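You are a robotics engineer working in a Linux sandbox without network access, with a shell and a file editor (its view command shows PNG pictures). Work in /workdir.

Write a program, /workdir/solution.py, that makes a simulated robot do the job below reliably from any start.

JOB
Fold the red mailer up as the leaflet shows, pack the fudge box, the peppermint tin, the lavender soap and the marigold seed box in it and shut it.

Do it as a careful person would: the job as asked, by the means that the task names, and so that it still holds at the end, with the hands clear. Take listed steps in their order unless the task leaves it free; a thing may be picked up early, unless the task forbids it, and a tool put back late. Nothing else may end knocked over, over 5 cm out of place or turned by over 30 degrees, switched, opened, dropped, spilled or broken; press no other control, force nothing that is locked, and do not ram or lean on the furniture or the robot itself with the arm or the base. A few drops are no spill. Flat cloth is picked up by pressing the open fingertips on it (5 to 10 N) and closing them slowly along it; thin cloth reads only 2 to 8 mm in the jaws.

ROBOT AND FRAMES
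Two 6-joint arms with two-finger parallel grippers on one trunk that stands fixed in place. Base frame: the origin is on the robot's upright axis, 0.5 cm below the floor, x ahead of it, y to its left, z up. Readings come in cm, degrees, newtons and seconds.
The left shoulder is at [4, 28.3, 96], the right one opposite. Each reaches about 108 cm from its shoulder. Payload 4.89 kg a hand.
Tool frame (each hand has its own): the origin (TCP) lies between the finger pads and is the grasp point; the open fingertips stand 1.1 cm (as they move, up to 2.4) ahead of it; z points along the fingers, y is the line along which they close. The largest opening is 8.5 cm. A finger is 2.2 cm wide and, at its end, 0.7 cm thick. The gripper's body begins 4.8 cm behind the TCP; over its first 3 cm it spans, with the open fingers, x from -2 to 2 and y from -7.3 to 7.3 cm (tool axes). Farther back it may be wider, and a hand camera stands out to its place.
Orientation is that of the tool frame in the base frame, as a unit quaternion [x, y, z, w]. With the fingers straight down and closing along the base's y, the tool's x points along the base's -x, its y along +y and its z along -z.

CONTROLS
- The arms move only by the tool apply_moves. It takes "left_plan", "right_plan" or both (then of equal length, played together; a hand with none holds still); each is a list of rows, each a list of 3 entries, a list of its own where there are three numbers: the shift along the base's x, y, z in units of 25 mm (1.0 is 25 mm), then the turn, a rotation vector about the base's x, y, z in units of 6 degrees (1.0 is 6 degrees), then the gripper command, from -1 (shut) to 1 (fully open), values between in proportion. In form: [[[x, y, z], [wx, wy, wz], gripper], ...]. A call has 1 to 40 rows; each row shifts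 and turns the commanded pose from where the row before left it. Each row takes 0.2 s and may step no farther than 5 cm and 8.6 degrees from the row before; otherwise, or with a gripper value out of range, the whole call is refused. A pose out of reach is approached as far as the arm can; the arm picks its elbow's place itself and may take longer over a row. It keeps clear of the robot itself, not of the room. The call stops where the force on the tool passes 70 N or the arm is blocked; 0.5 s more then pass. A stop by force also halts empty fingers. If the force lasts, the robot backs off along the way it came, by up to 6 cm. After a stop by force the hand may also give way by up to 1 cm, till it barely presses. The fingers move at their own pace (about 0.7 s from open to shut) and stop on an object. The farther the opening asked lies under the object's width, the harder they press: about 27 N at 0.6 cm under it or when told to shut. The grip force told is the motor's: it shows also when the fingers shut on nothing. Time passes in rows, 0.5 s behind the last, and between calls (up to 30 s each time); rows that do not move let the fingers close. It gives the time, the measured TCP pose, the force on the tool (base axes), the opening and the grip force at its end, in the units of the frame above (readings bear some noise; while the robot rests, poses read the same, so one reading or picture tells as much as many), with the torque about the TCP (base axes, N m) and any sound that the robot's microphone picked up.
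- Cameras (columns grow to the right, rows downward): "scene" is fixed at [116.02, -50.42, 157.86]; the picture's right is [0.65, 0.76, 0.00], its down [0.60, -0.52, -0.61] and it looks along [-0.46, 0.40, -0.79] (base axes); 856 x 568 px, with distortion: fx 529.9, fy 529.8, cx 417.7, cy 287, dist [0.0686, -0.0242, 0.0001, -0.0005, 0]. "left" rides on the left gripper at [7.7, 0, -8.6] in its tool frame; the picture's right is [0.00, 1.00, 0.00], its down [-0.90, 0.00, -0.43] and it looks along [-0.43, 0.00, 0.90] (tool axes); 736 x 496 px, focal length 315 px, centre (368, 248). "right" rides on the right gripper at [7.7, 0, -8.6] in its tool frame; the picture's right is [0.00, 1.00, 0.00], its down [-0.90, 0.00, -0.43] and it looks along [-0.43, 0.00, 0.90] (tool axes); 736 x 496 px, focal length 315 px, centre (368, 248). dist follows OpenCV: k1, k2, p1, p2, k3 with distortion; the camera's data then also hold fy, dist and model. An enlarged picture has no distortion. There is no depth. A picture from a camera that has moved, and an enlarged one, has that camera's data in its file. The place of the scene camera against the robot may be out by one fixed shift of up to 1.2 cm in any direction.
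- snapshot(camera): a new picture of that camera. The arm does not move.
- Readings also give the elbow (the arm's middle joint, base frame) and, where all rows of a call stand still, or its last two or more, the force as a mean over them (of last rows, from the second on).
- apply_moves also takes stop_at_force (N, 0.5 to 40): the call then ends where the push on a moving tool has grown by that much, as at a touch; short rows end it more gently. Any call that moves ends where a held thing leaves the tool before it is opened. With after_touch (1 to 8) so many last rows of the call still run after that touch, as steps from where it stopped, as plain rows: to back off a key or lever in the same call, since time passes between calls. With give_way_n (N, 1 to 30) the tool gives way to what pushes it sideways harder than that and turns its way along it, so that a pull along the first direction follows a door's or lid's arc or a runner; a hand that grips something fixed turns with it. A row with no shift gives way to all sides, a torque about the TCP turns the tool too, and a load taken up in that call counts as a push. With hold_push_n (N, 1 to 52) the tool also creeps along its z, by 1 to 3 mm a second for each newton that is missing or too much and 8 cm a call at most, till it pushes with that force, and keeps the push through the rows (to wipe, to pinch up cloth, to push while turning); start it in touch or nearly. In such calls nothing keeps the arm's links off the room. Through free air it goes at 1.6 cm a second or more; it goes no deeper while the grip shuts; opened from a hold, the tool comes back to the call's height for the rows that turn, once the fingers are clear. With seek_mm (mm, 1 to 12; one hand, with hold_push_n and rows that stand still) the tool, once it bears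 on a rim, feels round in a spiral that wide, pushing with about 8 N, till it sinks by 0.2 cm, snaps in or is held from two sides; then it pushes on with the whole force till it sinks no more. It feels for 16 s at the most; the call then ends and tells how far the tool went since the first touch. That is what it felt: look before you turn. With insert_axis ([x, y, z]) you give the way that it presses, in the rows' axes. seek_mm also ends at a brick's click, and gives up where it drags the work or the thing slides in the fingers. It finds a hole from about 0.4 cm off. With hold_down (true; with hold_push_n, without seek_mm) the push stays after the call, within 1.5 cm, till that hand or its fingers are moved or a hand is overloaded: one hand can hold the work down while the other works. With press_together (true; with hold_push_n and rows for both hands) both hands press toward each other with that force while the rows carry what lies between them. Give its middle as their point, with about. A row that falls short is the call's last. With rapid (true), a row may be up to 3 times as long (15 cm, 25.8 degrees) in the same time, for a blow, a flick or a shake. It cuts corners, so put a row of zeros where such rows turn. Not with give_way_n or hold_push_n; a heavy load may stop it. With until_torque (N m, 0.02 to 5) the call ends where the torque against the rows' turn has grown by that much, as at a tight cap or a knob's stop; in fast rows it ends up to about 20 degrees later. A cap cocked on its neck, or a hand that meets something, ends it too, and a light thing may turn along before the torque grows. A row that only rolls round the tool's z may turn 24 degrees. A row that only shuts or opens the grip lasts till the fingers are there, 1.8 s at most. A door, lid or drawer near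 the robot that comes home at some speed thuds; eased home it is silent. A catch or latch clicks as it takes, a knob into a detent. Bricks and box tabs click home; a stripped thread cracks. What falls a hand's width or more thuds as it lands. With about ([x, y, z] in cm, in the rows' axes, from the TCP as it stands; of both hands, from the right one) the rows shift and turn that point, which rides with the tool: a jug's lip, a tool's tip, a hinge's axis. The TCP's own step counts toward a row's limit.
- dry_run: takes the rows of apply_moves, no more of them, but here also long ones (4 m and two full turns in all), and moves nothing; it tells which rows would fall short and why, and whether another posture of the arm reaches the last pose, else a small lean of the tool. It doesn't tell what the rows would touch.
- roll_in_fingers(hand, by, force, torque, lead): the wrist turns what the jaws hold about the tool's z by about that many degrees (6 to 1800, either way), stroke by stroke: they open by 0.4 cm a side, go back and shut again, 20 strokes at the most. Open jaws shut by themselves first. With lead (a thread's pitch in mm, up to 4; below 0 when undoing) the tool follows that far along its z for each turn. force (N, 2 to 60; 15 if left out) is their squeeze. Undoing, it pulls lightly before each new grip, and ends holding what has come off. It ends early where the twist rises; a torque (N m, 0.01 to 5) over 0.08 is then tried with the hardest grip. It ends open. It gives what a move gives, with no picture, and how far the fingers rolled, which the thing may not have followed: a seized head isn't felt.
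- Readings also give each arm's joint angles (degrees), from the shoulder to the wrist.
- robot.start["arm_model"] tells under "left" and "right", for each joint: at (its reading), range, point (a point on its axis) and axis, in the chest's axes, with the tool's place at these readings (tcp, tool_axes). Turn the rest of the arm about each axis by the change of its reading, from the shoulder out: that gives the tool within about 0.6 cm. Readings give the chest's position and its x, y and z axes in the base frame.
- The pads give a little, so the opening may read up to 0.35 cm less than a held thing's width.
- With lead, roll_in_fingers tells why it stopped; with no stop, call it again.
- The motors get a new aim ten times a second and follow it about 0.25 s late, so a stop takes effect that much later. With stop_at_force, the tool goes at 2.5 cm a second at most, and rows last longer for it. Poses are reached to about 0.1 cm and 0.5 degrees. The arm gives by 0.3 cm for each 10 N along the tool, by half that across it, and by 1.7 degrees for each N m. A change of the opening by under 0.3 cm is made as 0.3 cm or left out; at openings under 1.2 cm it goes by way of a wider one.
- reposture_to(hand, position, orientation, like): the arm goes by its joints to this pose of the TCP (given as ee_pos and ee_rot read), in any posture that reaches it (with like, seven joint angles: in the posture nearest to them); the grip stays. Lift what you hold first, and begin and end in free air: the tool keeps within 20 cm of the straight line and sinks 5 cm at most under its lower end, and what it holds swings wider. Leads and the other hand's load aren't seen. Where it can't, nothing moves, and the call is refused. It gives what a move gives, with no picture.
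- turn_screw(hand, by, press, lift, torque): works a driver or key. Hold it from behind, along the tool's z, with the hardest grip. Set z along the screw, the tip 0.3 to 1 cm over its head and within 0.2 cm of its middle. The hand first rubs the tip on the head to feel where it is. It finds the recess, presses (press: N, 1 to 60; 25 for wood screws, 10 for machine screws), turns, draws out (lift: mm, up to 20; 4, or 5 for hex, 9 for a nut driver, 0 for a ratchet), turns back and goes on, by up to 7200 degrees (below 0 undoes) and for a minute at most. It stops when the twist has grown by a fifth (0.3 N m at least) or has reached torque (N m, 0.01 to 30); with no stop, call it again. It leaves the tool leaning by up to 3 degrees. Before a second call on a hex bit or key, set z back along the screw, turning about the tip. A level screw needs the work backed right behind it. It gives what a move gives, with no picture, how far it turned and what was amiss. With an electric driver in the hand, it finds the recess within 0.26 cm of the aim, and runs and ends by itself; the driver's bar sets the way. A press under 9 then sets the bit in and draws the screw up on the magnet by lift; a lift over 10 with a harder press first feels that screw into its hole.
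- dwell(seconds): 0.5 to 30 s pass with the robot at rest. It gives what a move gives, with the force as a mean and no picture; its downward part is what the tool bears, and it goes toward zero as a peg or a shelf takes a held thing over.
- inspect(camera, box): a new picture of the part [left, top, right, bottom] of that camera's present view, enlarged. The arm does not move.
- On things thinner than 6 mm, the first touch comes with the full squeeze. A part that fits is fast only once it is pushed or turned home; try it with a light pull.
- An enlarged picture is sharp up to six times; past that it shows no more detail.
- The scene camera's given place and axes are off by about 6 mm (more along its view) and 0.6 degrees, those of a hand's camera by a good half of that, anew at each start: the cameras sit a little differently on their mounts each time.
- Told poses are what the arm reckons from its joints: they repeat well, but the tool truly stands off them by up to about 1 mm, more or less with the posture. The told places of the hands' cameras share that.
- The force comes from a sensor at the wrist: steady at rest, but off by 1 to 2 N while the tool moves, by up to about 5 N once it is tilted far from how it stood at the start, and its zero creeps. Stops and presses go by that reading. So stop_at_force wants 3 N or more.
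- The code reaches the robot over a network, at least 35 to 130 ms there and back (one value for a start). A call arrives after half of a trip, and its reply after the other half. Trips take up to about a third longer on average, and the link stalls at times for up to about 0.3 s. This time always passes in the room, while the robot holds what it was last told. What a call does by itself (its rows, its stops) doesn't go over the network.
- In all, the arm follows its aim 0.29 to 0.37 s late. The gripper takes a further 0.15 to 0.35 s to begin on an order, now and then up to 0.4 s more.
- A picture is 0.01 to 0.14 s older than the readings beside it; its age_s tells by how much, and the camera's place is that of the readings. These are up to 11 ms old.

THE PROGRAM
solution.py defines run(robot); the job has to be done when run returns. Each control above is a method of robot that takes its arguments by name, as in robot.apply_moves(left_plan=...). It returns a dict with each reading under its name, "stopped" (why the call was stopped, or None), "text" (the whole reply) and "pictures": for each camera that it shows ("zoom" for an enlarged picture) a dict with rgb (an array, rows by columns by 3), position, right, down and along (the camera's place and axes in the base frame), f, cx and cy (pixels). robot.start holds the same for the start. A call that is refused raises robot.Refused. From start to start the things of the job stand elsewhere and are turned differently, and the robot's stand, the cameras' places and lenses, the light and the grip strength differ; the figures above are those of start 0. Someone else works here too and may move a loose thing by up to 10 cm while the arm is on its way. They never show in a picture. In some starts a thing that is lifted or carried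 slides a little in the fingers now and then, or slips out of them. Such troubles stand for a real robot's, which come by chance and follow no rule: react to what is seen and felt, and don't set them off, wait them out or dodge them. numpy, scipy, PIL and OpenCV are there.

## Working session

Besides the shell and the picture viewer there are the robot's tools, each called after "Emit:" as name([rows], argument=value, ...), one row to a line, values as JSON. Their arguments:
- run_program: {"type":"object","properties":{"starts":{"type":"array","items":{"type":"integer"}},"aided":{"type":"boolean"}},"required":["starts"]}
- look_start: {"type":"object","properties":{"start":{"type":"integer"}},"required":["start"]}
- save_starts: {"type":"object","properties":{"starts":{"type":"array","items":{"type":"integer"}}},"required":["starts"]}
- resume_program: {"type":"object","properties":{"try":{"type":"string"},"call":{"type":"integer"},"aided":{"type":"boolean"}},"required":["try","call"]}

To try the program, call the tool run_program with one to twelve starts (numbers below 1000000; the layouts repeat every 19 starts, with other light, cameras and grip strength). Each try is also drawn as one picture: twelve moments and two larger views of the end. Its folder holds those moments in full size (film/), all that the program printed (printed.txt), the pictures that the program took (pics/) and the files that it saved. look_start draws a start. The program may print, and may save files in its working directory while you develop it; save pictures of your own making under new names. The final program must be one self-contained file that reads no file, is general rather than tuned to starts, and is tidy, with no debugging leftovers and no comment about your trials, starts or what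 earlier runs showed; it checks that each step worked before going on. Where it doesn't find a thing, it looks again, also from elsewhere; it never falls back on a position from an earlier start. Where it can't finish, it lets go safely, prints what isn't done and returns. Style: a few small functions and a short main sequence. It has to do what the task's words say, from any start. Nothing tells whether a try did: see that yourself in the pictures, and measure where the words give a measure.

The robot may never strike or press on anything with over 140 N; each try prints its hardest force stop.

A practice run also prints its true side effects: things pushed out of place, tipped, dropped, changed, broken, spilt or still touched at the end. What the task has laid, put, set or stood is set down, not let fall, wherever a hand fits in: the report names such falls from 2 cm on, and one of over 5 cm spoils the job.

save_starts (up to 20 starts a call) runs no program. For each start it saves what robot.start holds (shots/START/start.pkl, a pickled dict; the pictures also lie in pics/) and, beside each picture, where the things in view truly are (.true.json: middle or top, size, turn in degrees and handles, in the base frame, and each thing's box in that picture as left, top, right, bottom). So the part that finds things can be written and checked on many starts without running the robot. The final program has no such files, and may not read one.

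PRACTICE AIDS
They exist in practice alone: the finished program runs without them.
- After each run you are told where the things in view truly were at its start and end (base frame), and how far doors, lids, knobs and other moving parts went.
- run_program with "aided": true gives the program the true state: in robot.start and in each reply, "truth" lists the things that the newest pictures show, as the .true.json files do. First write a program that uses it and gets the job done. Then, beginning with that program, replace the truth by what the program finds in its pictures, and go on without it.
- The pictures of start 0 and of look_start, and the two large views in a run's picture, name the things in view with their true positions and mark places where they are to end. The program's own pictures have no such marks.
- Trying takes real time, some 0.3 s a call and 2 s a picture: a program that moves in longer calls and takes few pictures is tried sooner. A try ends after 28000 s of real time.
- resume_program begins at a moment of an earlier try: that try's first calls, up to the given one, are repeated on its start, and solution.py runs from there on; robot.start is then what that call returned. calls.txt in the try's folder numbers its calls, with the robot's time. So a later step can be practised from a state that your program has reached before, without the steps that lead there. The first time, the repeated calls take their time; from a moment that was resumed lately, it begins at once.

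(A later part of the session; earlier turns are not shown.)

```bash
cd /workdir && cat src/c_model.py src/d_vision.py
```

```text
# ---------------------------------------------------------------- the mailer

CARD = 0.3
HALF_DEPTH = 5.65
HALF_WIDTH = 9.33
WALL_TOP = 6.6
LID_HINGE = vec(0, HALF_DEPTH, 6.45)
LID_LENGTH = 10.97
WING_HINGE = 8.17
EARS_BENT_OUT = -33  # The side flaps push a wall's ears back while that wall is folded far over.


def die_cut():
    """Each panel's parent, a point on its crease, the crease's axis and its outline, lying flat."""
    def mirrored(half):
        return half + [(-x, y) for x, y in half[::-1]]

    ear = [(9, 5.88), (9, 11.63), (11.65, 11.45), (14.08, 10.05), (14.08, 6.27), (13.65, 5.88)]
    wing = [(8.2, 12.25), (9.05, 12.42), (9.9, 12.8), (10.7, 13.4), (11.6, 14.28), (12.5, 15.47),
            (13.38, 16.86), (13.38, 20.3), (8.17, 22.15)]
    tuck = [(7.6, 22.92), (7.53, 26.45), (7.36, 27.2), (6.9, 27.85), (6.2, 28.3), (5.4, 28.45)]
    panels = {
        "floor": (None, (0, 0), X, mirrored([(9.33, -5.65), (9.33, 5.65)])),
        "front": ("floor", (0, -5.65), -X, mirrored([(9.05, -5.65), (9.05, -11.9)])),
        "back": ("floor", (0, 5.65), X, mirrored([(9.05, 5.65), (9.05, 11.95)])),
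        "lid": ("back", (0, 11.95), X, mirrored([(8.2, 11.95), (8.17, 22.15), (8.03, 22.92)])),
        "tuck": ("lid", (0, 22.92), X, mirrored(tuck)),
    }
    for s in SIDES:
        for name, parent, crease, outline in (
                ("front ear", "front", 9, [(x, -y) for x, y in ear]),
                ("back ear", "back", 9, ear),
                ("wing", "lid", 8.17, wing),
                ("outer", "floor", 9.33, [(9.33, -5.7), (15.62, -5.7), (15.62, 5.7), (9.33, 5.7)]),
                ("top", ("outer", s), 15.62, [(15.62, -5.3), (16.32, -5.3), (16.32, 5.3), (15.62, 5.3)]),
                ("inner", ("top", s), 16.32, [(16.32, -5.3), (22.15, -4.95), (22.15, 4.95), (16.32, 5.3)])):
            panels[name, s] = (parent, (s * crease, 0), -s * Y, [(s * x, y) for x, y in outline])
    return {name: (parent, vec(*crease, CARD / 2), axis, np.array([vec(x, y, CARD / 2) for x, y in outline]))
            for name, (parent, crease, axis, outline) in panels.items()}


PANELS = die_cut()


def along_outline(outline, step):
    """Points along a closed outline, and its direction at each."""
    points, directions = [], []
    for a, b in zip(outline, np.roll(outline, -1, 0)):
        count = int(norm(b - a) / step) + 1
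        points += [a + (b - a) * (k + 0.5) / count for k in range(count)]
        directions += [(b - a) / norm(b - a)] * count
    return np.array(points), np.array(directions)


class Mailer(Frame):
    """Where the mailer is, and how far each of its creases is folded."""

    def __init__(self, origin, yaw, angles=()):
        super().__init__(origin, yaw)
        self.angles = dict(angles)

    def panels(self, changes=None):
        """Each panel's outline and normal in the base frame."""
        angles = {**self.angles, **(changes or {})}
        placed, panels = {None: (self.axes, self.origin)}, {}
        for name, (parent, crease, axis, outline) in PANELS.items():
            (R, shift), fold = placed[parent], rot(axis, angles.get(name, 0))
            R, shift = placed[name] = R @ fold, shift + R @ (crease - fold @ crease)
            panels[name] = outline @ R.T + shift, R[:, 2]
        return panels

    def cloud(self):
        """Points spread over all the panels."""
        points = []
        for outline, _ in self.panels().values():
            middle = outline.mean(0)
            points += [along_outline(middle + (outline - middle) * part, 1.2)[0] for part in (1, 0.7, 0.4, 0.1)]
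        return np.vstack(points)


FLAT_BLANK = Mailer(vec(0, 0), 0).cloud()


# ---------------------------------------------------------------- pictures

class View:
    """A white-balanced picture with its camera; `error` is that camera's mounting error."""

    def __init__(self, camera, picture, error, hands):
        self.camera, self.picture, self.error = camera, picture, error
        rgb = cv2.GaussianBlur(np.asarray(picture["rgb"], np.float32), (0, 0), 0.7)
        pale = rgb[rgb.min(2) >= 0.72 * rgb.max(2)]
        white = np.median(pale[pale[:, 1] >= np.percentile(pale[:, 1], 60)], 0) + 1
        self.rgb = rgb = (rgb / white).astype(np.float32)
        red, green, blue = rgb.transpose(2, 0, 1)
        hue, _, self.value = cv2.split(cv2.cvtColor(rgb, cv2.COLOR_RGB2HSV))
        self.hue = (hue + 50) % 360 - 50
        self.saturation = np.ptp(rgb, axis=2) / (self.value + 0.05)
        self.redness = red - green - abs(green - blue)
        self.red_share = self.redness / (red + 0.05)
        position, axes = self.place()
        rows, columns = np.mgrid[2:len(red):4, 2:len(red.T):4]
        rays = np.dstack([columns - picture["cx"], rows - picture["cy"], 0 * rows + picture["f"]]) @ axes
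        robot = np.any([hides(side, pose, position, rays) for side, pose in hands.items()], 0)
        self.robot = cv2.resize(np.uint8(robot), red.shape[::-1]) > 0
        self.pale = (self.saturation < 0.14) & (self.value > 0.4) & ~self.robot

    def place(self, error=None):
        """The camera's position and its axes as rows."""
        error = self.error if error is None else error
        axes = np.array([self.picture[key] for key in ("right", "down", "along")])
        return self.picture["position"] + error[:3] @ axes, rot(error[3:]) @ axes

    def project(self, points, error=None):
        """Column and row of base-frame points."""
        picture, (position, axes) = self.picture, self.place(error)
        local = (points - position) @ axes.T
        x, y = (local[..., k] / np.maximum(local[..., 2], 0.5) for k in (0, 1))
        k1, k2, p1, p2, k3 = picture.get("dist", np.zeros(5))
        r = np.minimum(x * x + y * y, 1.2)
        bulge = 1 + k1 * r + k2 * r ** 2 + k3 * r ** 3
        x, y = (x * bulge + 2 * p1 * x * y + p2 * (r + 2 * x * x), y * bulge + 2 * p2 * x * y + p1 * (r + 2 * y * y))
        return np.stack([picture["cx"] + picture["f"] * x, picture["cy"] + picture.get("fy", picture["f"]) * y], -1) - 0.5

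    def on_plane(self, pixels, z):
        """The points at the height z that these pixels show."""
        (position, axes), aimed = self.place(), pixels - np.array([self.picture["cx"], self.picture["cy"]])
        for _ in range(4):
            rays = np.c_[aimed, np.full(len(aimed), self.picture["f"])] @ axes
            aimed = aimed + pixels - self.project(position + rays)
        return position + rays * (z - position[2]) / np.minimum(rays[:, 2:], -1)

    def scale(self, points):
        """Pixels per cm at these points."""
        position, axes = self.place()
        return self.picture["f"] / np.maximum((points - position) @ axes[2], 0.5)

    def sample(self, image, points):
        return read_pixels(image, self.project(points))

    def silhouette(self, shapes):
        """The pixels covered by convex shapes."""
        mask = np.zeros(self.value.shape, np.uint8)
        for shape in shapes:
            cv2.fillConvexPoly(mask, cv2.convexHull(np.int32(self.project(shape) * 8)), 1, shift=3)
        return mask > 0


def read_pixels(image, pixels):
    return ndimage.map_coordinates(np.float32(image), [pixels[..., 1], pixels[..., 0]], order=1)


MAP_X, MAP_Y = np.arange(10, 140), np.arange(-115, 116)


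def map_points(z):
    """The points of a one-centimetre map of the room in front of the robot, at one height."""
    return grid(MAP_X, MAP_Y, [z]).reshape(len(MAP_X), len(MAP_Y), 3)


def find_pattern(views, reds, others, z):
    """Match and frame of the best place on the plane z for a pattern of red and other points."""
    pad, layers, best = 35, {}, (-np.inf, None)
    for level in set(reds[:, 2]) | set(others[:, 2]):
        votes = [view.sample(np.where((view.saturation > 0.25) & (abs(view.hue) < 24), 1, -1) * (view.value > 0.15),
                             map_points(z + level)) for view in views]
        layers[level] = np.pad(np.clip(sum(votes), -1.5, 1.5), pad)
    for yaw in range(-180, 180, 4):
        match = 0
        for points, sign in ((reds, 1), (others, -1)):
            cells = np.round(points @ rot(Z, yaw).T).astype(int) + pad
            match += sum(layers[level][i:i + len(MAP_X), j:j + len(MAP_Y)]
                         for (i, j, _), level in zip(cells, points[:, 2])) * (sign / len(points))
        if match.max() > best[0]:
            i, j = np.unravel_index(match.argmax(), match.shape)
            best = match.max(), Frame(vec(MAP_X[i], MAP_Y[j], z), yaw)
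    return best


def find_blank(views, heights):
    """The flat mailer's rough place, or None."""
    points = grid(np.arange(-27, 28, 3), np.arange(-17, 34, 3), [CARD])
    gap = cKDTree(FLAT_BLANK).query(points)[0]
    finds = [find_pattern(views, points[gap < 0.9], points[(gap > 1.5) & (gap < 5)], z) for z in heights]
    match, frame = max(finds, key=lambda find: find[0])
    return Mailer(frame.origin, frame.yaw) if match > 1 else None


def follow_mailer(views, mailer):
    """The rough place of the partly folded mailer, looked for round about where it was."""
    origins = mailer.origin + grid(np.arange(-12, 13), np.arange(-12, 13), [0])
    body, finds = mailer.inward(mailer.cloud()[::6]), []
    votes = [(view, (view.red_share > 0.25) - 1.0 * view.pale) for view in views]
    for yaw in mailer.yaw + np.arange(-30, 31, 6):
        match = sum(view.sample(image, origins[:, None] + body @ rot(Z, yaw).T).mean(1) for view, image in votes)
        finds.append((match.max(), Frame(origins[match.argmax()], yaw)))
    return max(finds, key=lambda find: find[0])[1]


def on_leaflet(across, up):
    """Points of the leaflet's leaning board, from the middle of its foot."""
    return grid(across, up) @ np.array([X, vec(0, sin(27), cos(27))])


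def find_leaflet(views, z):
    """The frame of the leaflet's foot, found by its three rows of red drawings, or None."""
    columns, rows = np.array([-13.3, 0, 13.3]), np.array([4.6, 13.2, 21.6])
    drawings = on_leaflet(np.r_[columns - 1.5, columns + 1.5], np.r_[rows - 1, rows + 1])
    paper = np.vstack([on_leaflet([-20, -6.7, 6.7, 20], [*rows, 9.2, 18.2, 26]), on_leaflet(columns, [0.3, 9.2, 18.2, 29])])
    match, frame = find_pattern(views, drawings, paper, z)
    return frame if match > 1.1 else None


def find_edges(view, mailer, names, leeway):
    """Outline points of the named panels, the picture's outward normals there and the red edges seen."""
    panels, eye = mailer.panels(), view.place()[0]
    faces = {name: outline + normal * CARD / 2 * np.sign((eye - outline[0]) @ normal)
             for name, (outline, normal) in panels.items()}
    covered = view.silhouette(faces.values())
    points, normals = [], []
    for name in names:
        spots, directions = along_outline(faces[name], 0.6)
        pixels = view.project(spots)
        outward = (view.project(spots + 0.05 * directions) - pixels)[:, ::-1] * [1, -1]
        outward *= np.sign(((pixels - view.project(faces[name].mean(0))) * outward).sum(1))[:, None]
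        points.append(spots)
        normals.append(outward / (norm(outward)[:, None] + 1e-9))
    points, normals = np.vstack(points), np.vstack(normals)
    pixels, span = view.project(points), np.clip(leeway * view.scale(points), 3, 40)[:, None]
    steps = np.arange(-44, 44.1, 0.5)
    lines = pixels[:, None] + steps[:, None] * normals[:, None]
    free = ~((read_pixels(covered, lines) > 0.5) & (steps > 2) & (steps < span + 4)).any(1)
    fall = -ndimage.gaussian_filter1d(read_pixels(view.redness, lines), 1.5, order=1)
    peak, each = np.where(abs(steps) <= span, fall, -1).argmax(1), np.arange(len(points))
    before, at, after = (fall[each, peak + k] for k in (-1, 0, 1))
    between = np.clip(0.25 * (after - before) / np.maximum(2 * at - before - after, 1e-6), -0.5, 0.5)
    seen = pixels + (steps[peak] + between)[:, None] * normals
    inside, outside = seen - 2.5 * normals, seen + 3 * normals
    keep = (free & (read_pixels(view.red_share, inside) > 0.2) & (read_pixels(view.value, outside + 3 * normals) > 0.3)
            & (read_pixels(view.redness, outside) < 0.4 * read_pixels(view.redness, inside)))
    return points[keep], normals[keep], seen[keep]


def fit_mailer(views, mailer, names, leeways=(2.5, 1.5, 0.8, 0.4), height_doubt=1e-3, calibrate=False):
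    """Move the mailer, and if asked the cameras, to where its edges are seen; gives how many agree."""
    errors = {view.camera: view.error for view in views if calibrate}
    doubts = np.array([[0.8] * 3 + [0.5] * 3 if camera == "scene" else [0.3] * 6 for camera in errors]).ravel()

    def misfit(values):
        moved = Frame(mailer.origin + values[:3], mailer.yaw + values[3])
        tried = dict(zip(errors, values[4:].reshape(-1, 6)))
        gaps = [((view.project(moved.outward(mailer.inward(points)), tried.get(view.camera)) - seen) * normals).sum(1)
                / (1 + 0.08 * view.scale(points)) for view, (points, normals, seen) in zip(views, edges)]
        return np.concatenate([*gaps, values[:4] / [3, 3, height_doubt, 10], values[4:] / doubts])

    for leeway in leeways:
        edges = [find_edges(view, mailer, names, leeway) for view in views]
        count = sum(len(points) for points, _, _ in edges)
        values, weights = np.concatenate([np.zeros(4), *errors.values()]), np.ones(count + 4 + len(doubts))
        for _ in range(4):
            values = least_squares(lambda v: misfit(v) * weights, values, method="lm", max_nfev=100).x
            gaps = misfit(values)[:count]
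            weights[:count] = (1 + gaps ** 2) ** -0.5
        mailer.origin, mailer.yaw = mailer.origin + values[:3], mailer.yaw + values[3]
        for error, found in zip(errors.values(), values[4:].reshape(-1, 6)):
            error[:] = found
    return (abs(gaps) < 1).sum()
```

```bash
cd /workdir && cat src/e_things.py src/f_room.py
```

```text
def fold_angle(views, mailer, name, leaflet):
    """Of the angles at which the mailer's outline fits the red in the pictures, the one closest to the expected."""
    angles = np.arange(-60 if "ear" in name[0] else 0, 115, 3)
    match = np.zeros(len(angles))
    for view in views:
        shapes = [view.silhouette(outline for outline, _ in mailer.panels({name: angle}).values()) for angle in angles]
        shown = np.any(shapes, 0) & (view.red_share > 0.2) & (view.value > 0.1)
        if shown.sum() > 100:
            red = shown & (view.red_share > 0.55 * np.median(view.red_share[shown]))
            votes = np.where(red, 1, -1 * ((view.value > 0.25) & ~view.robot))
            votes[view.silhouette([leaflet.outward(on_leaflet([-22, 22], [0, 31]))])] = 0
            pixel_area = max(view.scale(mailer.panels()[name][0].mean(0)), 1) ** -2
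            match += [votes[shape].sum() * pixel_area for shape in shapes]
    likely = angles[match >= match.max() - 3]
    return likely[abs(likely - mailer.angles[name]).argmin()]


def map_table(views, mailer, leaflet):
    """For each point of the map, how far inside the table's edge it lies."""
    points, votes = map_points(mailer.origin[2]), 0
    for view in views:
        coloured = (view.saturation > 0.2) & (view.red_share < 0.25) & ~view.robot
        votes += view.sample(view.pale - 2.0 * coloured, points) * (1 if view.camera == "scene" else 0.3)
    near = (leaflet.inward(points)[..., 1] < 12) & (norm(points - mailer.origin) < 62)
    seen = ndimage.binary_opening((votes > 0.5) & near, np.ones((3, 3)))
    parts, _ = ndimage.label(seen)
    beside = cKDTree(mailer.cloud()).query(points)[0] < 4
    touching = [part for part in np.unique(parts[beside]) if part and (parts == part).sum() > 150]
    if not touching:
        raise Trouble("the table was not found")
    top = np.zeros(seen.shape, np.uint8)
    cv2.fillConvexPoly(top, cv2.convexHull(np.int32(np.argwhere(np.isin(parts, touching))[:, ::-1])), 1)
    return ndimage.distance_transform_edt(top) - ndimage.distance_transform_edt(1 - top) + 0.5 - top


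# Range of hues, usual hue and brightness against the table.
GOODS = {"fudge box": (8, 44, 25, 0.55), "peppermint tin": (125, 190, 158, 0.7),
         "lavender soap": (232, 290, 259, 0.85), "marigold seed box": (28, 68, 46, 0.95)}
CARTONS = ("fudge box", "marigold seed box")


class Good(Frame):
    """One of the things to pack: a block with its length along x."""

    def __init__(self, name, origin, yaw=0.0, size=(6.5, 4.1, 1.9)):
        super().__init__(origin, yaw)
        self.name, self.size = name, np.array(size)

    def corners(self):
        return self.outward(grid([-0.5, 0.5], [-0.5, 0.5], [0, 1]) * self.size)

    def cloud(self):
        return self.outward(grid(np.linspace(-0.5, 0.5, 7), np.linspace(-0.5, 0.5, 5), [0.5, 1]) * self.size)


def plain_areas(view, colour, z):
    """The pixels of a colour that belong to large even surfaces, such as the floor."""
    shades = np.log(view.rgb + 0.1)
    slope = norm(np.dstack([ndimage.gaussian_gradient_magnitude(shades[..., k], 1.0) for k in range(3)]))
    parts, _ = ndimage.label(ndimage.binary_opening(colour & (slope < max(0.02, 2.5 * np.median(slope)))))
    largest_good = 60 * (view.picture["f"] / (view.place()[0][2] - z)) ** 2
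    return ndimage.binary_dilation((np.bincount(parts.ravel()) > largest_good)[parts] & (parts > 0), iterations=2)


def coloured_like(view, name):
    low, high = GOODS[name][:2]
    reds = view.red_share[(view.red_share > 0.3) & (view.value > 0.3)]
    return ((view.hue > low) & (view.hue < high) & (view.saturation > (0.22 if high < 90 else 0.14))
            & (view.value > 0.1) & (view.red_share < (0.65 * np.median(reds) if len(reds) > 500 else 0.35)))


def sightings(view, name, z):
    """The patches of a good's colour and size in a picture, as (doubt, good, outline in pixels)."""
    colour, (hue, brightness) = coloured_like(view, name), GOODS[name][2:]
    colour &= ~plain_areas(view, colour, z)
    parts, _ = ndimage.label(ndimage.binary_opening(ndimage.binary_closing(colour, iterations=3), iterations=3))
    for label in np.flatnonzero(np.bincount(parts.ravel()) > 60)[1:]:
        patch = parts == label
        outline = cv2.convexHull(np.int32(np.argwhere(patch)[:, ::-1]))[:, 0]
        middle, sides, turn = cv2.minAreaRect(np.float32(view.on_plane(outline, z + 1)[:, :2]))
        length, width = max(sides), min(sides)
        if 4.5 < length < 12 and 3 < width < 9:
            around = ndimage.binary_dilation(patch, iterations=10) & ~ndimage.binary_dilation(patch, iterations=4)
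            shade = np.median(view.value[patch]) / np.percentile(view.value[around], 85)
            fill = ndimage.binary_fill_holes(patch).sum() / cv2.contourArea(outline)
            doubt = norm([(length - 7.2) / 2, (width - 5) / 2, 8 * max(0, 1 - fill),
                          (np.median(view.hue[patch]) - hue) / 10, (shade - brightness) / 0.25])
            yield doubt, Good(name, vec(*middle, z), turn + 90 * (sides[0] < sides[1])), outline


def fit_good(good, view, outline):
    """The block whose silhouette best matches an outline in a picture."""
    directions = np.array([heading(angle)[:2] for angle in range(0, 360, 6)]).T

    def block(values):
        return Good(good.name, vec(*values[:2], good.origin[2]), values[2], values[3:])

    def misfit(values):
        gaps = (view.project(block(values).corners()) @ directions).max(0) - (outline @ directions).max(0) - 0.7
        return np.r_[gaps / view.scale(good.origin), (values[3:] - good.size) * [0.15, 0.25, 0.8]]

    fits = [least_squares(misfit, [*good.origin[:2], good.yaw + turn, *good.size], loss="soft_l1", f_scale=0.1)
            for turn in (0, 45, 90, 135)]
    return block(min(fits, key=lambda fit: fit.cost).x)


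# ---------------------------------------------------------------- the room

WORLD = Frame(vec(0, 0), 0)
CAMERAS = ("scene", "left", "right")


class Room:
    """The robot, and what it knows of the table and the things on it."""

    def __init__(self, robot):
        self.rig = Rig(robot)
        self.errors = {camera: np.zeros(6) for camera in CAMERAS}
        self.mailer = self.leaflet = self.table = self.work_spot = None
        self.goods = {}
        self.rests = {side: resting_pose(side, robot.start["pictures"]["scene"]["position"]) for side in SIDES}

    def view(self, camera, reply):
        return View(camera, reply["pictures"][camera], self.errors[camera], self.rig.aim)

    def look(self, *cameras):
        return [self.view(camera, self.rig.robot.snapshot(camera=camera)) for camera in cameras or CAMERAS]

    def hand(self, side, frame=None):
        return Hand(self, side, frame or self.mailer)

    def table_gap(self, points):
        """How far inside the table's edge these points lie."""
        return read_pixels(self.table.T + 50, points[None] - vec(MAP_X[0], MAP_Y[0]))[0] - 50

    def leaflet_gap(self, points):
        local, slope = self.leaflet.inward(points), on_leaflet([0], [1])[0]
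        return norm(local - np.clip(local[..., :1], -21, 21) * X - np.clip(local @ slope, 0, 30)[..., None] * slope)

    def strain(self, side, poses):
        """For each pose, how near it brings the arm to its limits and to the leaflet."""
        centres, radii, spare = arm_balls(side, poses)
        if self.leaflet is None:
            return shortfall(spare - 5)
        return shortfall(spare - 5) + shortfall((self.leaflet_gap(centres) - radii).min(-1) - 4)

    def crowding(self, side, poses, skip=None):
        """For each pose, how near it brings the arm and its load to the other arm and the things."""
        centres, radii, _ = arm_balls(side, poses)
        cost = shortfall(arm_gap({side: poses, -side: self.rig.aim[-side]}) - 3)
        if self.mailer:
            things = [self.mailer] + [good for name, good in self.goods.items() if name != skip]
            tree = cKDTree(np.vstack([thing.cloud() for thing in things]))
            gaps = np.minimum(tree.query(centres, distance_upper_bound=9)[0], centres[..., 2] - self.mailer.origin[2] + 1.5)
            cost += shortfall(gaps - radii - 2).sum(-1)
            if self.rig.load:
                cost += 3 * shortfall(tree.query(poses.p)[0] - 6.5) + shortfall(self.table_gap(poses.p) - 5) / 10
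        return cost


def unwound(side, pose):
    """A pose as place, lean and the camera's bearing, counted so that the wrist doesn't wind up."""
    back = -pose.R[:, 2]
    lean = heading(bearing(back)) * np.degrees(np.arccos(min(back[2], 1)))
    camera = bearing(rot(np.cross(lean, Z)) @ pose.R[:, 0])
    home = bearing(pose.p - arm_base(side)) + 180 - 12 * side
    return np.r_[pose.p, lean, home + wrap(camera - home)]


def route(room, side, goal):
    """The clearest of several ways through free air to a pose."""
    start, end = unwound(side, room.rig.aim[side]), unwound(side, goal)
    ways = []
    for rise, detour in product((-99, 0, 4, 9, 15, 22, 30), (0 * X, 15 * X, -15 * X, 15 * Y, -15 * Y)):
        first, last = start.copy(), end.copy()
        first[2], last[2] = np.maximum([start[2], end[2]], min(start[2], end[2]) + rise if rise else max(start[2], end[2]))
        stops = [start, first, (first + last) / 2 + np.r_[detour, 0, 0, 0, 0], last, end]
        way = [Pose(q[:3], tool(heading(q[6]), q[3:6]), room.rig.aim[side].w if b is first else goal.w)
               for a, b in zip(stops, stops[1:])
               for q in np.linspace(a, b, 1 + int(np.ceil(max(norm((b - a)[:3]) / 3, norm((b - a)[3:]) / 7))))[1:]]
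        ways.append(way + [goal])

    def cost(way):
        poses = stacked(way)
        return len(way) + ((room.strain(side, poses) + room.crowding(side, poses)) ** 2).sum()

    return min(ways, key=cost)


class Hand:
    """One hand, with its poses given in some frame."""

    def __init__(self, room, side, frame):
        self.room, self.rig, self.side, self.frame = room, room.rig, side, frame

    @property
    def aim(self):
        return self.frame.local(self.rig.aim[self.side])

    @property
    def measured(self):
        return self.frame.local(self.rig.measured(self.side))

    @property
    def lag(self):
        return self.measured.p - self.aim.p

    @property
    def force(self):
        return self.rig.read(self.side, "ft_force") @ self.frame.axes

    @property
    def grip(self):
        return self.rig.read(self.side, "grasp_force")

    def holds(self, force=0.8):
        """Whether the jaws press with more than this force; a faint reading is taken several times."""
        readings = [self.grip]
        while len(readings) < 4 and readings[0] < force + 1.5:
            self.wait(0.5)
            readings.append(self.grip)
        return np.mean(readings) > force

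    def go(self, *path, **options):
        return self.rig.move({self.side: [self.frame.world(pose) for pose in path]}, **options)

    def travel(self, goal):
        """Go through free air, where the hand's true pose also puts right any drift of its aim."""
        self.rig.move({self.side: route(self.room, self.side, self.frame.world(goal))})
        self.wait(0.5)
        self.rig.aim[self.side] = self.rig.measured(self.side).opened(goal.w)

    def approach(self, goal):
        """Travel to a pose near the mailer and, unless the other hand has hold of it, look where it is now."""
        for _ in range(3):
            self.travel(goal)
            if self.rig.aim[-self.side].w < CARD or locate(self.room) < 1.5:
                return
        raise Trouble("the mailer does not stay in its place")

    def wait(self, seconds):
        self.rig.wait(seconds)

    def press(self, pose):
        """Hold the card down at this pose, by the give of the arm."""
        self.approach(pose.raised(4))
        self.go(pose.raised(1.2))
        self.go(pose.raised(-1.3), step=0.7)

    def release(self):
        pose = self.aim
        self.go(pose.raised(1), pose.raised(4).opened(pose.w + 0.6), step=0.8)

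    def expect(self, layers, patience=2):
        """Check that, within so many seconds, the jaws close on these layers of card."""
        for _ in range(patience):
            if abs(self.measured.w - layers * CARD - 0.05) < 0.25:
                return
            self.wait(1)
        raise Trouble(f"the jaws read {self.measured.w} cm on {layers} layers of card")

    def pinch(self, pose):
        """Take the front wall or a finished side wall between the pads."""
        layers, opening = (1, 6) if abs(pose.p[0]) < 7 else (3, 3.5)
        self.approach(pose.backed(6).opened(opening))
        self.go(pose.opened(opening), step=2)
        self.go(pose)
        self.expect(layers)
        self.room.mailer.angles["front"] = 90

    def unpinch(self):
        pose = self.aim.opened(3.5)
        self.go(pose)
        self.go(pose.backed(5))

    def bear(self, pose):
        """Bear down on a wall till it has given way to this pose, and stay there while its crease sets."""
        for _ in range(20):
            way = pose.p - self.measured.p
            self.go(pose.shifted(way * min(1, 2 / norm(way) - 1)))
            self.wait(1)
            if self.measured.p[2] < pose.p[2] + 0.1:
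                break
        self.wait(2)


def lookout(side, x, y, camera, lean):
    """A pose high over the table."""
    return Pose(vec(x, -side * y, 114), tool(heading(-side * camera), lean * heading(-side * camera)), OPEN)


def resting_pose(side, eye):
    """The lookout for an idle hand that hides the least of the table from the scene camera."""
    rays = grid(range(35, 100, 4), range(-30, 25, 4), [75]) - eye
    return min((lookout(side, *at) for at in ((52, 44, 105, 15), (38, 46, 120, 15), (60, 56, 95, 20))),
               key=lambda pose: round(hides(side, pose, eye, rays).mean(), 1))


def rest(room, *sides):
    """Send hands to their resting poses, the higher one first."""
    for side in sorted(sides or SIDES, key=lambda side: -room.rig.aim[side].p[2]):
        if norm(room.rig.aim[side].p - room.rests[side].p) > 1:
            room.hand(side, WORLD).travel(room.rests[side])


def look_around(room):
    """Pictures from one pair of lookouts after another."""
    rest(room)
    yield room.look()
    for at in ((68, 24, 160, 0), (42, 52, 205, 0), (38, 20, 180, -10)):
        for side in SIDES:
            room.hand(side, WORLD).travel(lookout(side, *at))
        yield room.look()
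```

```bash
cd /workdir && cat src/h_goods.py src/i_place.py
```

```text
# ---------------------------------------------------------------- handling the goods

class Load(NamedTuple):
    """A good in a hand; the good's frame is the place where it was picked up."""
    side: int
    good: Good
    grasp: Pose


def sight(room, views, name):
    """Note where the pictures show a good on the table; tells whether they do."""
    finds = [(doubt, good, view, outline) for view in views
             for doubt, good, outline in sightings(view, name, room.mailer.origin[2])
             if doubt < 2 and room.table_gap(good.origin) > -5 and room.leaflet_gap(good.origin) > 1
             and min(norm(good.origin - arm_base(side)) for side in SIDES) < 113]
    if finds:
        _, good, view, outline = min(finds, key=lambda find: find[0])
        room.goods[name] = fit_good(good, view, outline)
    return bool(finds)


def search(room, name):
    if not any(sight(room, views, name) for views in look_around(room)):
        raise Trouble(f"the {name} was not found")


def grasp(good, turn=0, skew=0, lean=20):
    """The jaws across a good, in its frame; a hand that leans far takes it by the near end."""
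    length, width = good.size[:2] if turn % 180 == 0 else good.size[1::-1]
    point = heading(turn) * (length / 2 - 1.6) * (lean > 20) + (0.45 + 1.1 * sin(lean)) * Z
    return tip(point, tool(heading(turn + skew), lean * heading(turn + skew)), width)


def awkwardness(room, side, poses, name):
    """The cost of coming down on a good, for each of the grasping poses in the base frame."""
    poses = stacked(poses)
    return sum(room.strain(side, pose) + room.crowding(side, pose.opened(np.minimum(poses.w + 2.6, OPEN)), skip=name)
               for pose in (poses, poses.raised(6)))


def best_grasp(room, good, plain):
    """Awkwardness, side and pose of the best grasp; only the plain ones fit into the mailer."""
    turns = (0, 180) if plain or good.size[0] > 7.1 else (0, 90, 180, 270)
    kinds = list(product(turns, [0], [20]) if plain else product(turns, (0, -12, 12, -24, 24), (20, 0, 34, 44)))
    poses, choices = [grasp(good, *kind) for kind in kinds], []
    for side in SIDES:
        costs = awkwardness(room, side, map(good.world, poses), good.name)
        for cost, pose, (turn, skew, lean) in zip(costs, poses, kinds):
            way = unwound(side, good.world(pose)) - unwound(side, room.rig.aim[side])
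            bother = 4 * abs(sin(turn)) + abs(lean - 20) / 10 + norm(way[:3]) / 40 + norm(way[3:]) / 90
            bother += abs(skew) * (2 if good.name in CARTONS else 0.15)
            choices.append((cost + bother, cost, side, pose))
    return min(choices, key=lambda choice: choice[0])[1:]


def squeeze(hand, name, width, slant):
    """Close the jaws, on a carton only till they press; tells whether they found something."""
    wide, pace = hand.aim, 0.2 if name in CARTONS else 0.4
    for under in np.arange(-0.3 - slant if name in CARTONS else pace, 3.8 * pace, pace):
        hand.go(wide.opened(width - under))
        hand.wait(1)
        if hand.holds(7 * pace):
            return True
        hand.go(wide)
    return False


def pick_up(room, name, plain):
    """Take a good, looking once more from just above it; tells whether a hand holds it."""
    before = room.goods[name]
    _, side, pose = best_grasp(room, before, plain)
    rest(room, -side)
    room.hand(side, before).travel(pose.backed(5).raised(5).opened(OPEN))
    if not sight(room, room.look(NAME[side]), name):
        search(room, name)
        return False
    good = room.goods[name]
    _, best_side, pose = best_grasp(room, good, plain)
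    hand = room.hand(side, good)
    if best_side != side or norm(good.origin - before.origin) > 3:
        return False
    hand.travel(pose.raised(4).opened(OPEN))
    slant = 3.5 * abs(pose.R[0, 1] * pose.R[1, 1])  # How much wider a good is when it is taken askew.
    wide = min(OPEN, pose.w + slant + 2.6)
    hand.go(pose.opened(wide), step=0.5, stop_at_force=6)
    if hand.measured.p[2] < pose.p[2] + 0.6 and squeeze(hand, name, pose.w, slant):
        room.rig.load = Load(side, room.goods.pop(name), pose)
        hand.go(hand.aim.raised(1.5), step=0.8)
        return True
    hand.go(hand.aim.opened(wide).raised(6))
    return False


def set_down(room, frame, path, leeway=1.5):
    """Carry the load along a path, lower it to the last pose or till it touches, and let go.

    Tells whether it arrived; a good that has slipped out is taken to lie under the hand.
    """
    side, good, grasp_pose = room.rig.load
    hand = room.hand(side, frame)
    path = [pose.opened(hand.aim.w) for pose in path]
    if hand.holds():
        hand.travel(path[0])
    if hand.holds():
        hand.go(*path[1:], path[-1].raised(-0.5), step=0.35, stop_at_force=4)
    arrived, seated = hand.holds(), norm(hand.measured.p - path[-1].p) < leeway
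    if arrived and not seated:
        hand.go(hand.aim.raised(1), path[0].raised(2), step=1.5)
        raise Trouble(f"the {good.name} met something on its way")
    now = room.rig.aim[side]
    yaw = bearing(now.R[:, 1]) - bearing(grasp_pose.R[:, 1])
    origin = vec(*(now.p - rot(Z, yaw) @ grasp_pose.p)[:2], good.origin[2])
    room.rig.load, room.goods[good.name] = None, Good(good.name, origin, yaw, good.size)
    hand.go(hand.aim.opened(min(OPEN, hand.measured.w + 1)))
    hand.go(hand.aim.raised(3), step=1.5)
    if arrived:
        hand.go(hand.aim._replace(p=path[0].p).raised(2), step=1.5)
    return arrived


def free_spot(room, good, side, pose, zone):
    """A frame on the table, clear of a zone and of the other goods, from which a good is easily taken."""
    spots = map_points(good.origin[2])[::2, ::2][room.table[::2, ::2] > 4]
    spots = spots[spots[:, 0] > 25]
    cost = norm(spots - good.origin) / 8 + shortfall(room.table_gap(spots) - 7) + shortfall(room.leaflet_gap(spots) - 10)
    gap = cKDTree(zone[:, :2]).query(spots[:, :2])[0]
    cost += 3 * shortfall(gap - 9) + shortfall(gap - 14) / 8 + shortfall(norm(spots - room.work_spot) - 31) / 8
    for other in room.goods.values():
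        cost += shortfall(norm(spots - other.origin) - 12)
    nearest = np.argsort(cost)[:400]
    frames = [Frame(spot, bearing(arm_base(side) - spot) + 180 * (pose.R[0, 0] < 0)) for spot in spots[nearest]]
    plain = grasp(good, 180 * (pose.R[0, 0] < 0))
    cost = cost[nearest] + sum(awkwardness(room, side, [frame.world(each) for frame in frames], good.name)
                               for each in (pose, plain.shifted(-3 * plain.R[:, 0] * [1, 1, 0])))
    return frames[cost.argmin()]


def move_aside(room, name, zone):
    """Try once to put a good on a free spot."""
    if pick_up(room, name, plain=False):
        side, good, pose = room.rig.load
        set_down(room, free_spot(room, good, side, pose, zone), [pose.raised(1.5), pose])


def clear_zone(room, zone):
    """Move the goods off these points of the table; tells whether any lay there."""
    tree = cKDTree(zone[:, :2])
    for attempt in range(12):
        in_way = [name for name, good in room.goods.items() if tree.query(good.cloud()[:, :2])[0].min() < 2.5]
        if not in_way:
            return attempt > 0
        move_aside(room, in_way[0], zone)
    raise Trouble("the goods could not be moved out of the way")


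def way_in(good, s):
    """The path of a hand that lays a good on the mailer's left or right stack, tilted away from the side wall."""
    slot = Frame(vec(3.3 * s, 0.5, CARD), -90)
    pose = slot.world(grasp(good)).swung(slot.origin, Y, -10 * s).raised(0.35)
    entry = pose.shifted(-1.1 * Y).raised(WALL_TOP + 1.5)
    return [entry.shifted(-8 * Y), entry, entry.raised(-3), pose.raised(2), pose]


def lies_inside(room, name, side):
    """Look into the mailer for a good's colour."""
    room.hand(side).travel(tip(vec(0, -1, 13), tool(-Y, -12 * Y), OPEN))
    (view,) = room.look(NAME[side])
    mouth = view.silhouette([room.mailer.outward(grid([-8, 8], [-5, 5], [WALL_TOP]))])
    return ndimage.binary_opening(coloured_like(view, name) & mouth, iterations=4).sum() > 800


def pack(room, name, s):
    for _ in range(10):
        good = room.goods[name]
        if (abs(room.mailer.inward(good.origin)[:2]) < [12, 10]).all() and lies_inside(room, name, 1):
            break
        if best_grasp(room, good, plain=True)[0] > 8:
            move_aside(room, name, room.mailer.cloud())
        elif pick_up(room, name, plain=True):
            hand, path = room.hand(room.rig.load.side), way_in(room.rig.load.good, s)
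            if hand.holds():
                hand.travel(path[0].opened(hand.aim.w))
                locate(room)
            if set_down(room, room.mailer, path, leeway=3.6):
                break
            rest(room)
            sight(room, room.look(), name)
    else:
        raise Trouble(f"the {name} could not be packed")
    del room.goods[name]


# ---------------------------------------------------------------- finding and moving the mailer

def survey(room):
    """Find the mailer, the leaflet, the table and the goods."""
    views = [room.view(camera, room.rig.robot.start) for camera in CAMERAS]
    for more in look_around(room):
        views += more
        mailer = find_blank(views, range(66, 84, 4))
        if mailer and fit_mailer(views, mailer, PANELS, height_doubt=5, calibrate=True) > 200:
            room.mailer, room.leaflet = mailer, find_leaflet(views, mailer.origin[2])
        if room.leaflet:
            break
    else:
        raise Trouble("the mailer or its leaflet was not found")
    room.table = map_table(views, room.mailer, room.leaflet)
    feel_table(room)
    for name in GOODS:
        if not sight(room, views, name):
            search(room, name)


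def locate(room, views=None):
    """Measure the mailer's place anew; gives how far it was off."""
    mailer, views = room.mailer, views or room.look()
    before, angles = mailer.panels()["floor"][0], mailer.angles
    steady = [name for name in PANELS if not angles.get("back") or name in ("floor", "front")
              or name[0] in ("outer", "top", "inner") and angles.get(("outer", name[1]), 0) in (0, 90)]
    rough = follow_mailer(views, mailer) if any(angles.values()) else find_blank(views, mailer.origin[2:]) or mailer
    elsewhere = Mailer(rough.origin, rough.yaw, angles)
    here, there = fit_mailer(views, mailer, steady, (0.8, 0.4)), fit_mailer(views, elsewhere, steady)
    if there > 1.1 * here + 20:
        mailer.origin, mailer.yaw = elsewhere.origin, elsewhere.yaw
    elif here < 15:
        raise Trouble("the mailer is not where it was expected")
    return norm(mailer.panels()["floor"][0] - before).max()


def feel_table(room):
    """Touch the blank to learn the table's height."""
    side = min(SIDES, key=lambda side: norm(arm_base(side) - room.mailer.origin))
    hand, touch = room.hand(side), tip(CARD * Z, overview(room, side).R)
    hand.travel(touch.raised(8))
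    locate(room)
    hand.go(touch.raised(1.5))
    if not hand.go(touch.raised(-1.5), step=0.2, stop_at_force=4):
        raise Trouble("the table was not felt")
    room.mailer.origin[2] += hand.measured.p[2] - touch.p[2]
    hand.go(touch.raised(5))


def overview(room, side, turn=0):
    """A pose from which a hand's camera looks down on the mailer from the side of its own arm."""
    camera = heading(bearing(room.mailer.inward(arm_base(side))) + turn)
    return tip(10 * camera + vec(0, 2, 17), tool(camera))


def calibrate(room):
    """Measure the blank and the cameras' errors from several sides."""
    views = []
    for side in SIDES:
        rest(room, -side)
        for turn in (-50, 50):
            room.hand(side).travel(overview(room, side, turn))
            views += room.look(NAME[side])
    rest(room)
    locate(room)
    fit_mailer(views + room.look("scene"), room.mailer, PANELS, calibrate=True)


class Needs(NamedTuple):
    """What a stage asks of the mailer's place.

    `work` lists a working hand's side and poses with the other hand's holding pose, if any.
    The table has to bear the spots in `borne`; its edge must not run through those in `pried`.
    """
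    work: list
    borne: tuple = ()
    pried: tuple = ()


def work_cost(room, origins, axes, side, poses, hold):
    """The strain on the arms of one piece of work, for each of several places of the mailer."""
    placed = {k: Pose(origins + p @ axes.T, axes @ R, w)
              for k, each in ((side, poses), (-side, [hold])) if each[0] for p, R, w in [stacked(each)]}
    cost = sum(room.strain(k, each).max(1) for k, each in placed.items())
    return 2 * (cost + shortfall(arm_gap(placed).min(1) - 2.5) if hold else cost)


def drag_cost(room, origins, turn, side, grip):
    """The strain on an arm that pinches the mailer and slides it, for each of several places."""
    mailer, parts = room.mailer, np.linspace(0, 1, 2 + abs(turn) // 12)
    poses = stacked(Frame(mailer.origin, mailer.yaw + part * turn).world(grip) for part in parts)
    return 2 * room.strain(side, poses.shifted(parts[:, None] * (origins - mailer.origin))).max(1)


def best_place(room, needs):
    """Cost and frame of the place on the table that best meets these needs."""
    mailer, best = room.mailer, (1000, room.mailer)
    (side, _, grip), pinched = needs.work[0], mailer.angles.get("front", 0) > 50
    borne, pried = np.array([*needs.borne, *PANELS["floor"][3]]), np.reshape(needs.pried, (-1, 3))
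    body = mailer.inward(mailer.cloud())[::5]
    footprint = cKDTree(body[:, :2])
    for turn in sorted((turn for turn in range(-180, 180, 6) if abs(wrap(mailer.yaw + turn + 60)) < 90), key=abs):
        origins = mailer.origin + grid(np.arange(-30, 19, 2), np.arange(-30, 49, 2), [0])[:, None]
        axes = rot(Z, mailer.yaw + turn)
        cost = abs(turn) / 30 + norm(origins[:, 0] - mailer.origin) / 10
        cost += (cost > 0) * (2 if pinched else 8)
        cost += (norm(origins[:, 0, :2] - [56, 0]) / 12) ** 2 + (wrap(mailer.yaw + turn + 60) / 30) ** 2
        cost += shortfall(room.leaflet_gap(origins + body @ axes.T).min(1) - 4)
        cost += 2 * shortfall(room.table_gap(origins + borne @ axes.T) - 4).sum(1)
        cost += 2 * shortfall(abs(room.table_gap(origins + pried @ axes.T)) - 4).sum(1)
        for good in room.goods.values():
            cost += 2 * (footprint.query(((good.origin - origins[:, 0]) @ axes)[:, :2])[0] < 6)
        for work in needs.work:
            origins, cost = origins[cost < best[0]], cost[cost < best[0]]
            cost += work_cost(room, origins, axes, *work)
        if pinched:
            cost += drag_cost(room, origins, turn, -side, grip)
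        if (cost < best[0]).any():
            best = cost.min(), Frame(origins[cost.argmin(), 0], mailer.yaw + turn)
    return best


def lies_at(mailer, place):
    return norm((mailer.origin - place.origin)[:2]) < 1.3 and abs(wrap(mailer.yaw - place.yaw)) < 4


def slide_cost(room, frames):
    """For each frame, how near the mailer comes to the leaflet and to falling off the table."""
    body = room.mailer.inward(room.mailer.cloud())
    return np.array([4 * shortfall(room.leaflet_gap(frame.outward(body)).min() - 2.5)
                     + shortfall(room.table_gap(frame.outward(body.mean(0))) - 9) for frame in frames])


def slides(room, place):
    """Ways for the mailer to a place, as lists of frames: straight, or bowed to or from the leaflet."""
    mailer, pivot = room.mailer, vec(0, 5)
    start, end, turn = mailer.outward(pivot), place.outward(pivot), wrap(place.yaw - mailer.yaw)
    for bow in (0, -4, -8, 4):
        yield [Frame(start + part * (end - start) + bow * sin(180 * part) * room.leaflet.axes[:, 1]
                     - rot(Z, mailer.yaw + part * turn) @ pivot, mailer.yaw + part * turn)
               for part in np.linspace(0, 1, 19)]


def swept(room, frames, needs):
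    """The points that the mailer passes over, and those where the hands then come low."""
    body = room.mailer.inward(room.mailer.cloud())
    centres = np.vstack([arm_balls(side, stacked(map(frames[-1].world, poses)))[0] for side, poses, _ in needs.work])
    return np.vstack([frame.outward(body) for frame in frames] + [centres[centres[..., 2] < room.mailer.origin[2] + 5]])


def in_corner(frame, side, corner, camera, slack=0.2):
    """Shut fingertips on the table in a nook between the blank's side flap and ear, in the base frame."""
    point = frame.outward(corner * (vec(14.85, 6.9) + slack))
    home = (arm_base(side) - point) * [1, 1, 0]
    R = tool(frame.axes @ camera, home / norm(home) * np.clip(2.3 * (norm(home) - 84), 0, 30))
    return tip(point + abs(R[2, :2]) @ [1.1, 0.7] * Z, R)


def plan_push(room, place):
    """The frames through which the blank can be pushed towards a place, and each hand's nook and camera side."""
    plans = []
    for (rank, frames), swap, end in product(enumerate(slides(room, place)), SIDES, SIDES):
        cost, nooks, poses = slide_cost(room, frames), {}, {}
        for side in SIDES:
            options = [(side, side * swap * vec(1, end), camera) for camera in (-Y, Y)]
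            paths = [stacked([in_corner(frame, *option) for frame in frames]) for option in options]
            strains = [room.strain(side, path) for path in paths]
            k = np.argmin(np.sum(strains, 1))
            nooks[side], poses[side] = options[k], paths[k]
            cost += strains[k] + shortfall(room.table_gap(paths[k].p + 2.4 * paths[k].R[..., 2]) - 2)
        cost += shortfall(arm_gap(poses) - 4)
        count = (np.maximum.accumulate(cost) < 30).sum()
        # Each diagonal pair of nooks has the longer lever for one way of turning.
        weak = end * wrap(place.yaw - room.mailer.yaw) > 10
        plans.append((cost[:count].max(initial=0) + cost.mean() + rank / 2 + 4 * weak - 10 * count, frames[:count], nooks))
    return min(plans, key=lambda plan: plan[0])[1:]


def push_along(room, frames, nooks):
    """Feel for the table in both nooks, and push the blank through the frames for as long as it keeps up."""
    def follow(way, slack, step):
        rig.move({side: [in_corner(frame, *nook, slack).raised(depth[side]) for frame in way]
                  for side, nook in nooks.items()}, step=step)

    rig, mailer, depth = room.rig, room.mailer, dict.fromkeys(SIDES, -0.3)
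    follow([mailer], 0.9, 0.6)
    depth = {side: room.hand(side).lag[2] - 0.37 for side in SIDES}
    follow([mailer], 0.2, 0.6)
    for part in np.array_split(frames, 1 + len(frames) // 7):
        follow(part, 0.2, 2)
        mailer.origin, mailer.yaw = part[-1].origin, part[-1].yaw
        if locate(room) > 3:
            break
    depth = dict.fromkeys(SIDES, 0.2)
    follow(part[-1:], 0.7, 2)
    rig.move({side: [rig.aim[side].raised(6)] for side in SIDES})


def push_blank(room, needs):
    """Slide the flat blank between the fingertips of both hands to a place that meets the needs."""
    for _ in range(8):
        place = best_place(room, needs)[1]
        if lies_at(room.mailer, place):
            clear_zone(room, swept(room, [room.mailer], needs))
            return
        frames, nooks = plan_push(room, place)
        if len(frames) < 2:
            raise Trouble("the blank is out of reach")
        clear_zone(room, swept(room, frames, needs))
        rest(room)
        for side, nook in nooks.items():
            room.hand(side, WORLD).travel(in_corner(room.mailer, *nook, 0.9).raised(3))
        if locate(room) < 0.8:
            push_along(room, frames, nooks)
    raise Trouble("the blank could not be pushed into place")


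def hold_at(room, needs):
    """Pinch a wall, slide the mailer to a place that meets the needs, and hold it down there."""
    side, _, grip = needs.work[0]
    holder, place = room.hand(-side), best_place(room, needs)[1]

    def best_slide():
        return min(slides(room, place), key=lambda frames: (
            slide_cost(room, frames) + room.strain(-side, stacked(frame.world(grip) for frame in frames))).sum())

    clear_zone(room, swept(room, best_slide(), needs))
    rest(room, side)
    holder.pinch(grip)
    room.rig.move({-side: [frame.world(grip) for frame in best_slide()[::3]]}, step=2, turn=4)
    room.mailer.origin, room.mailer.yaw = place.origin, place.yaw
    # A weak grip needs the table's help; a strong one would make the card judder on it.
    holder.go(grip.raised(-0.3 if holder.grip < 45 else 0))
    return holder
```

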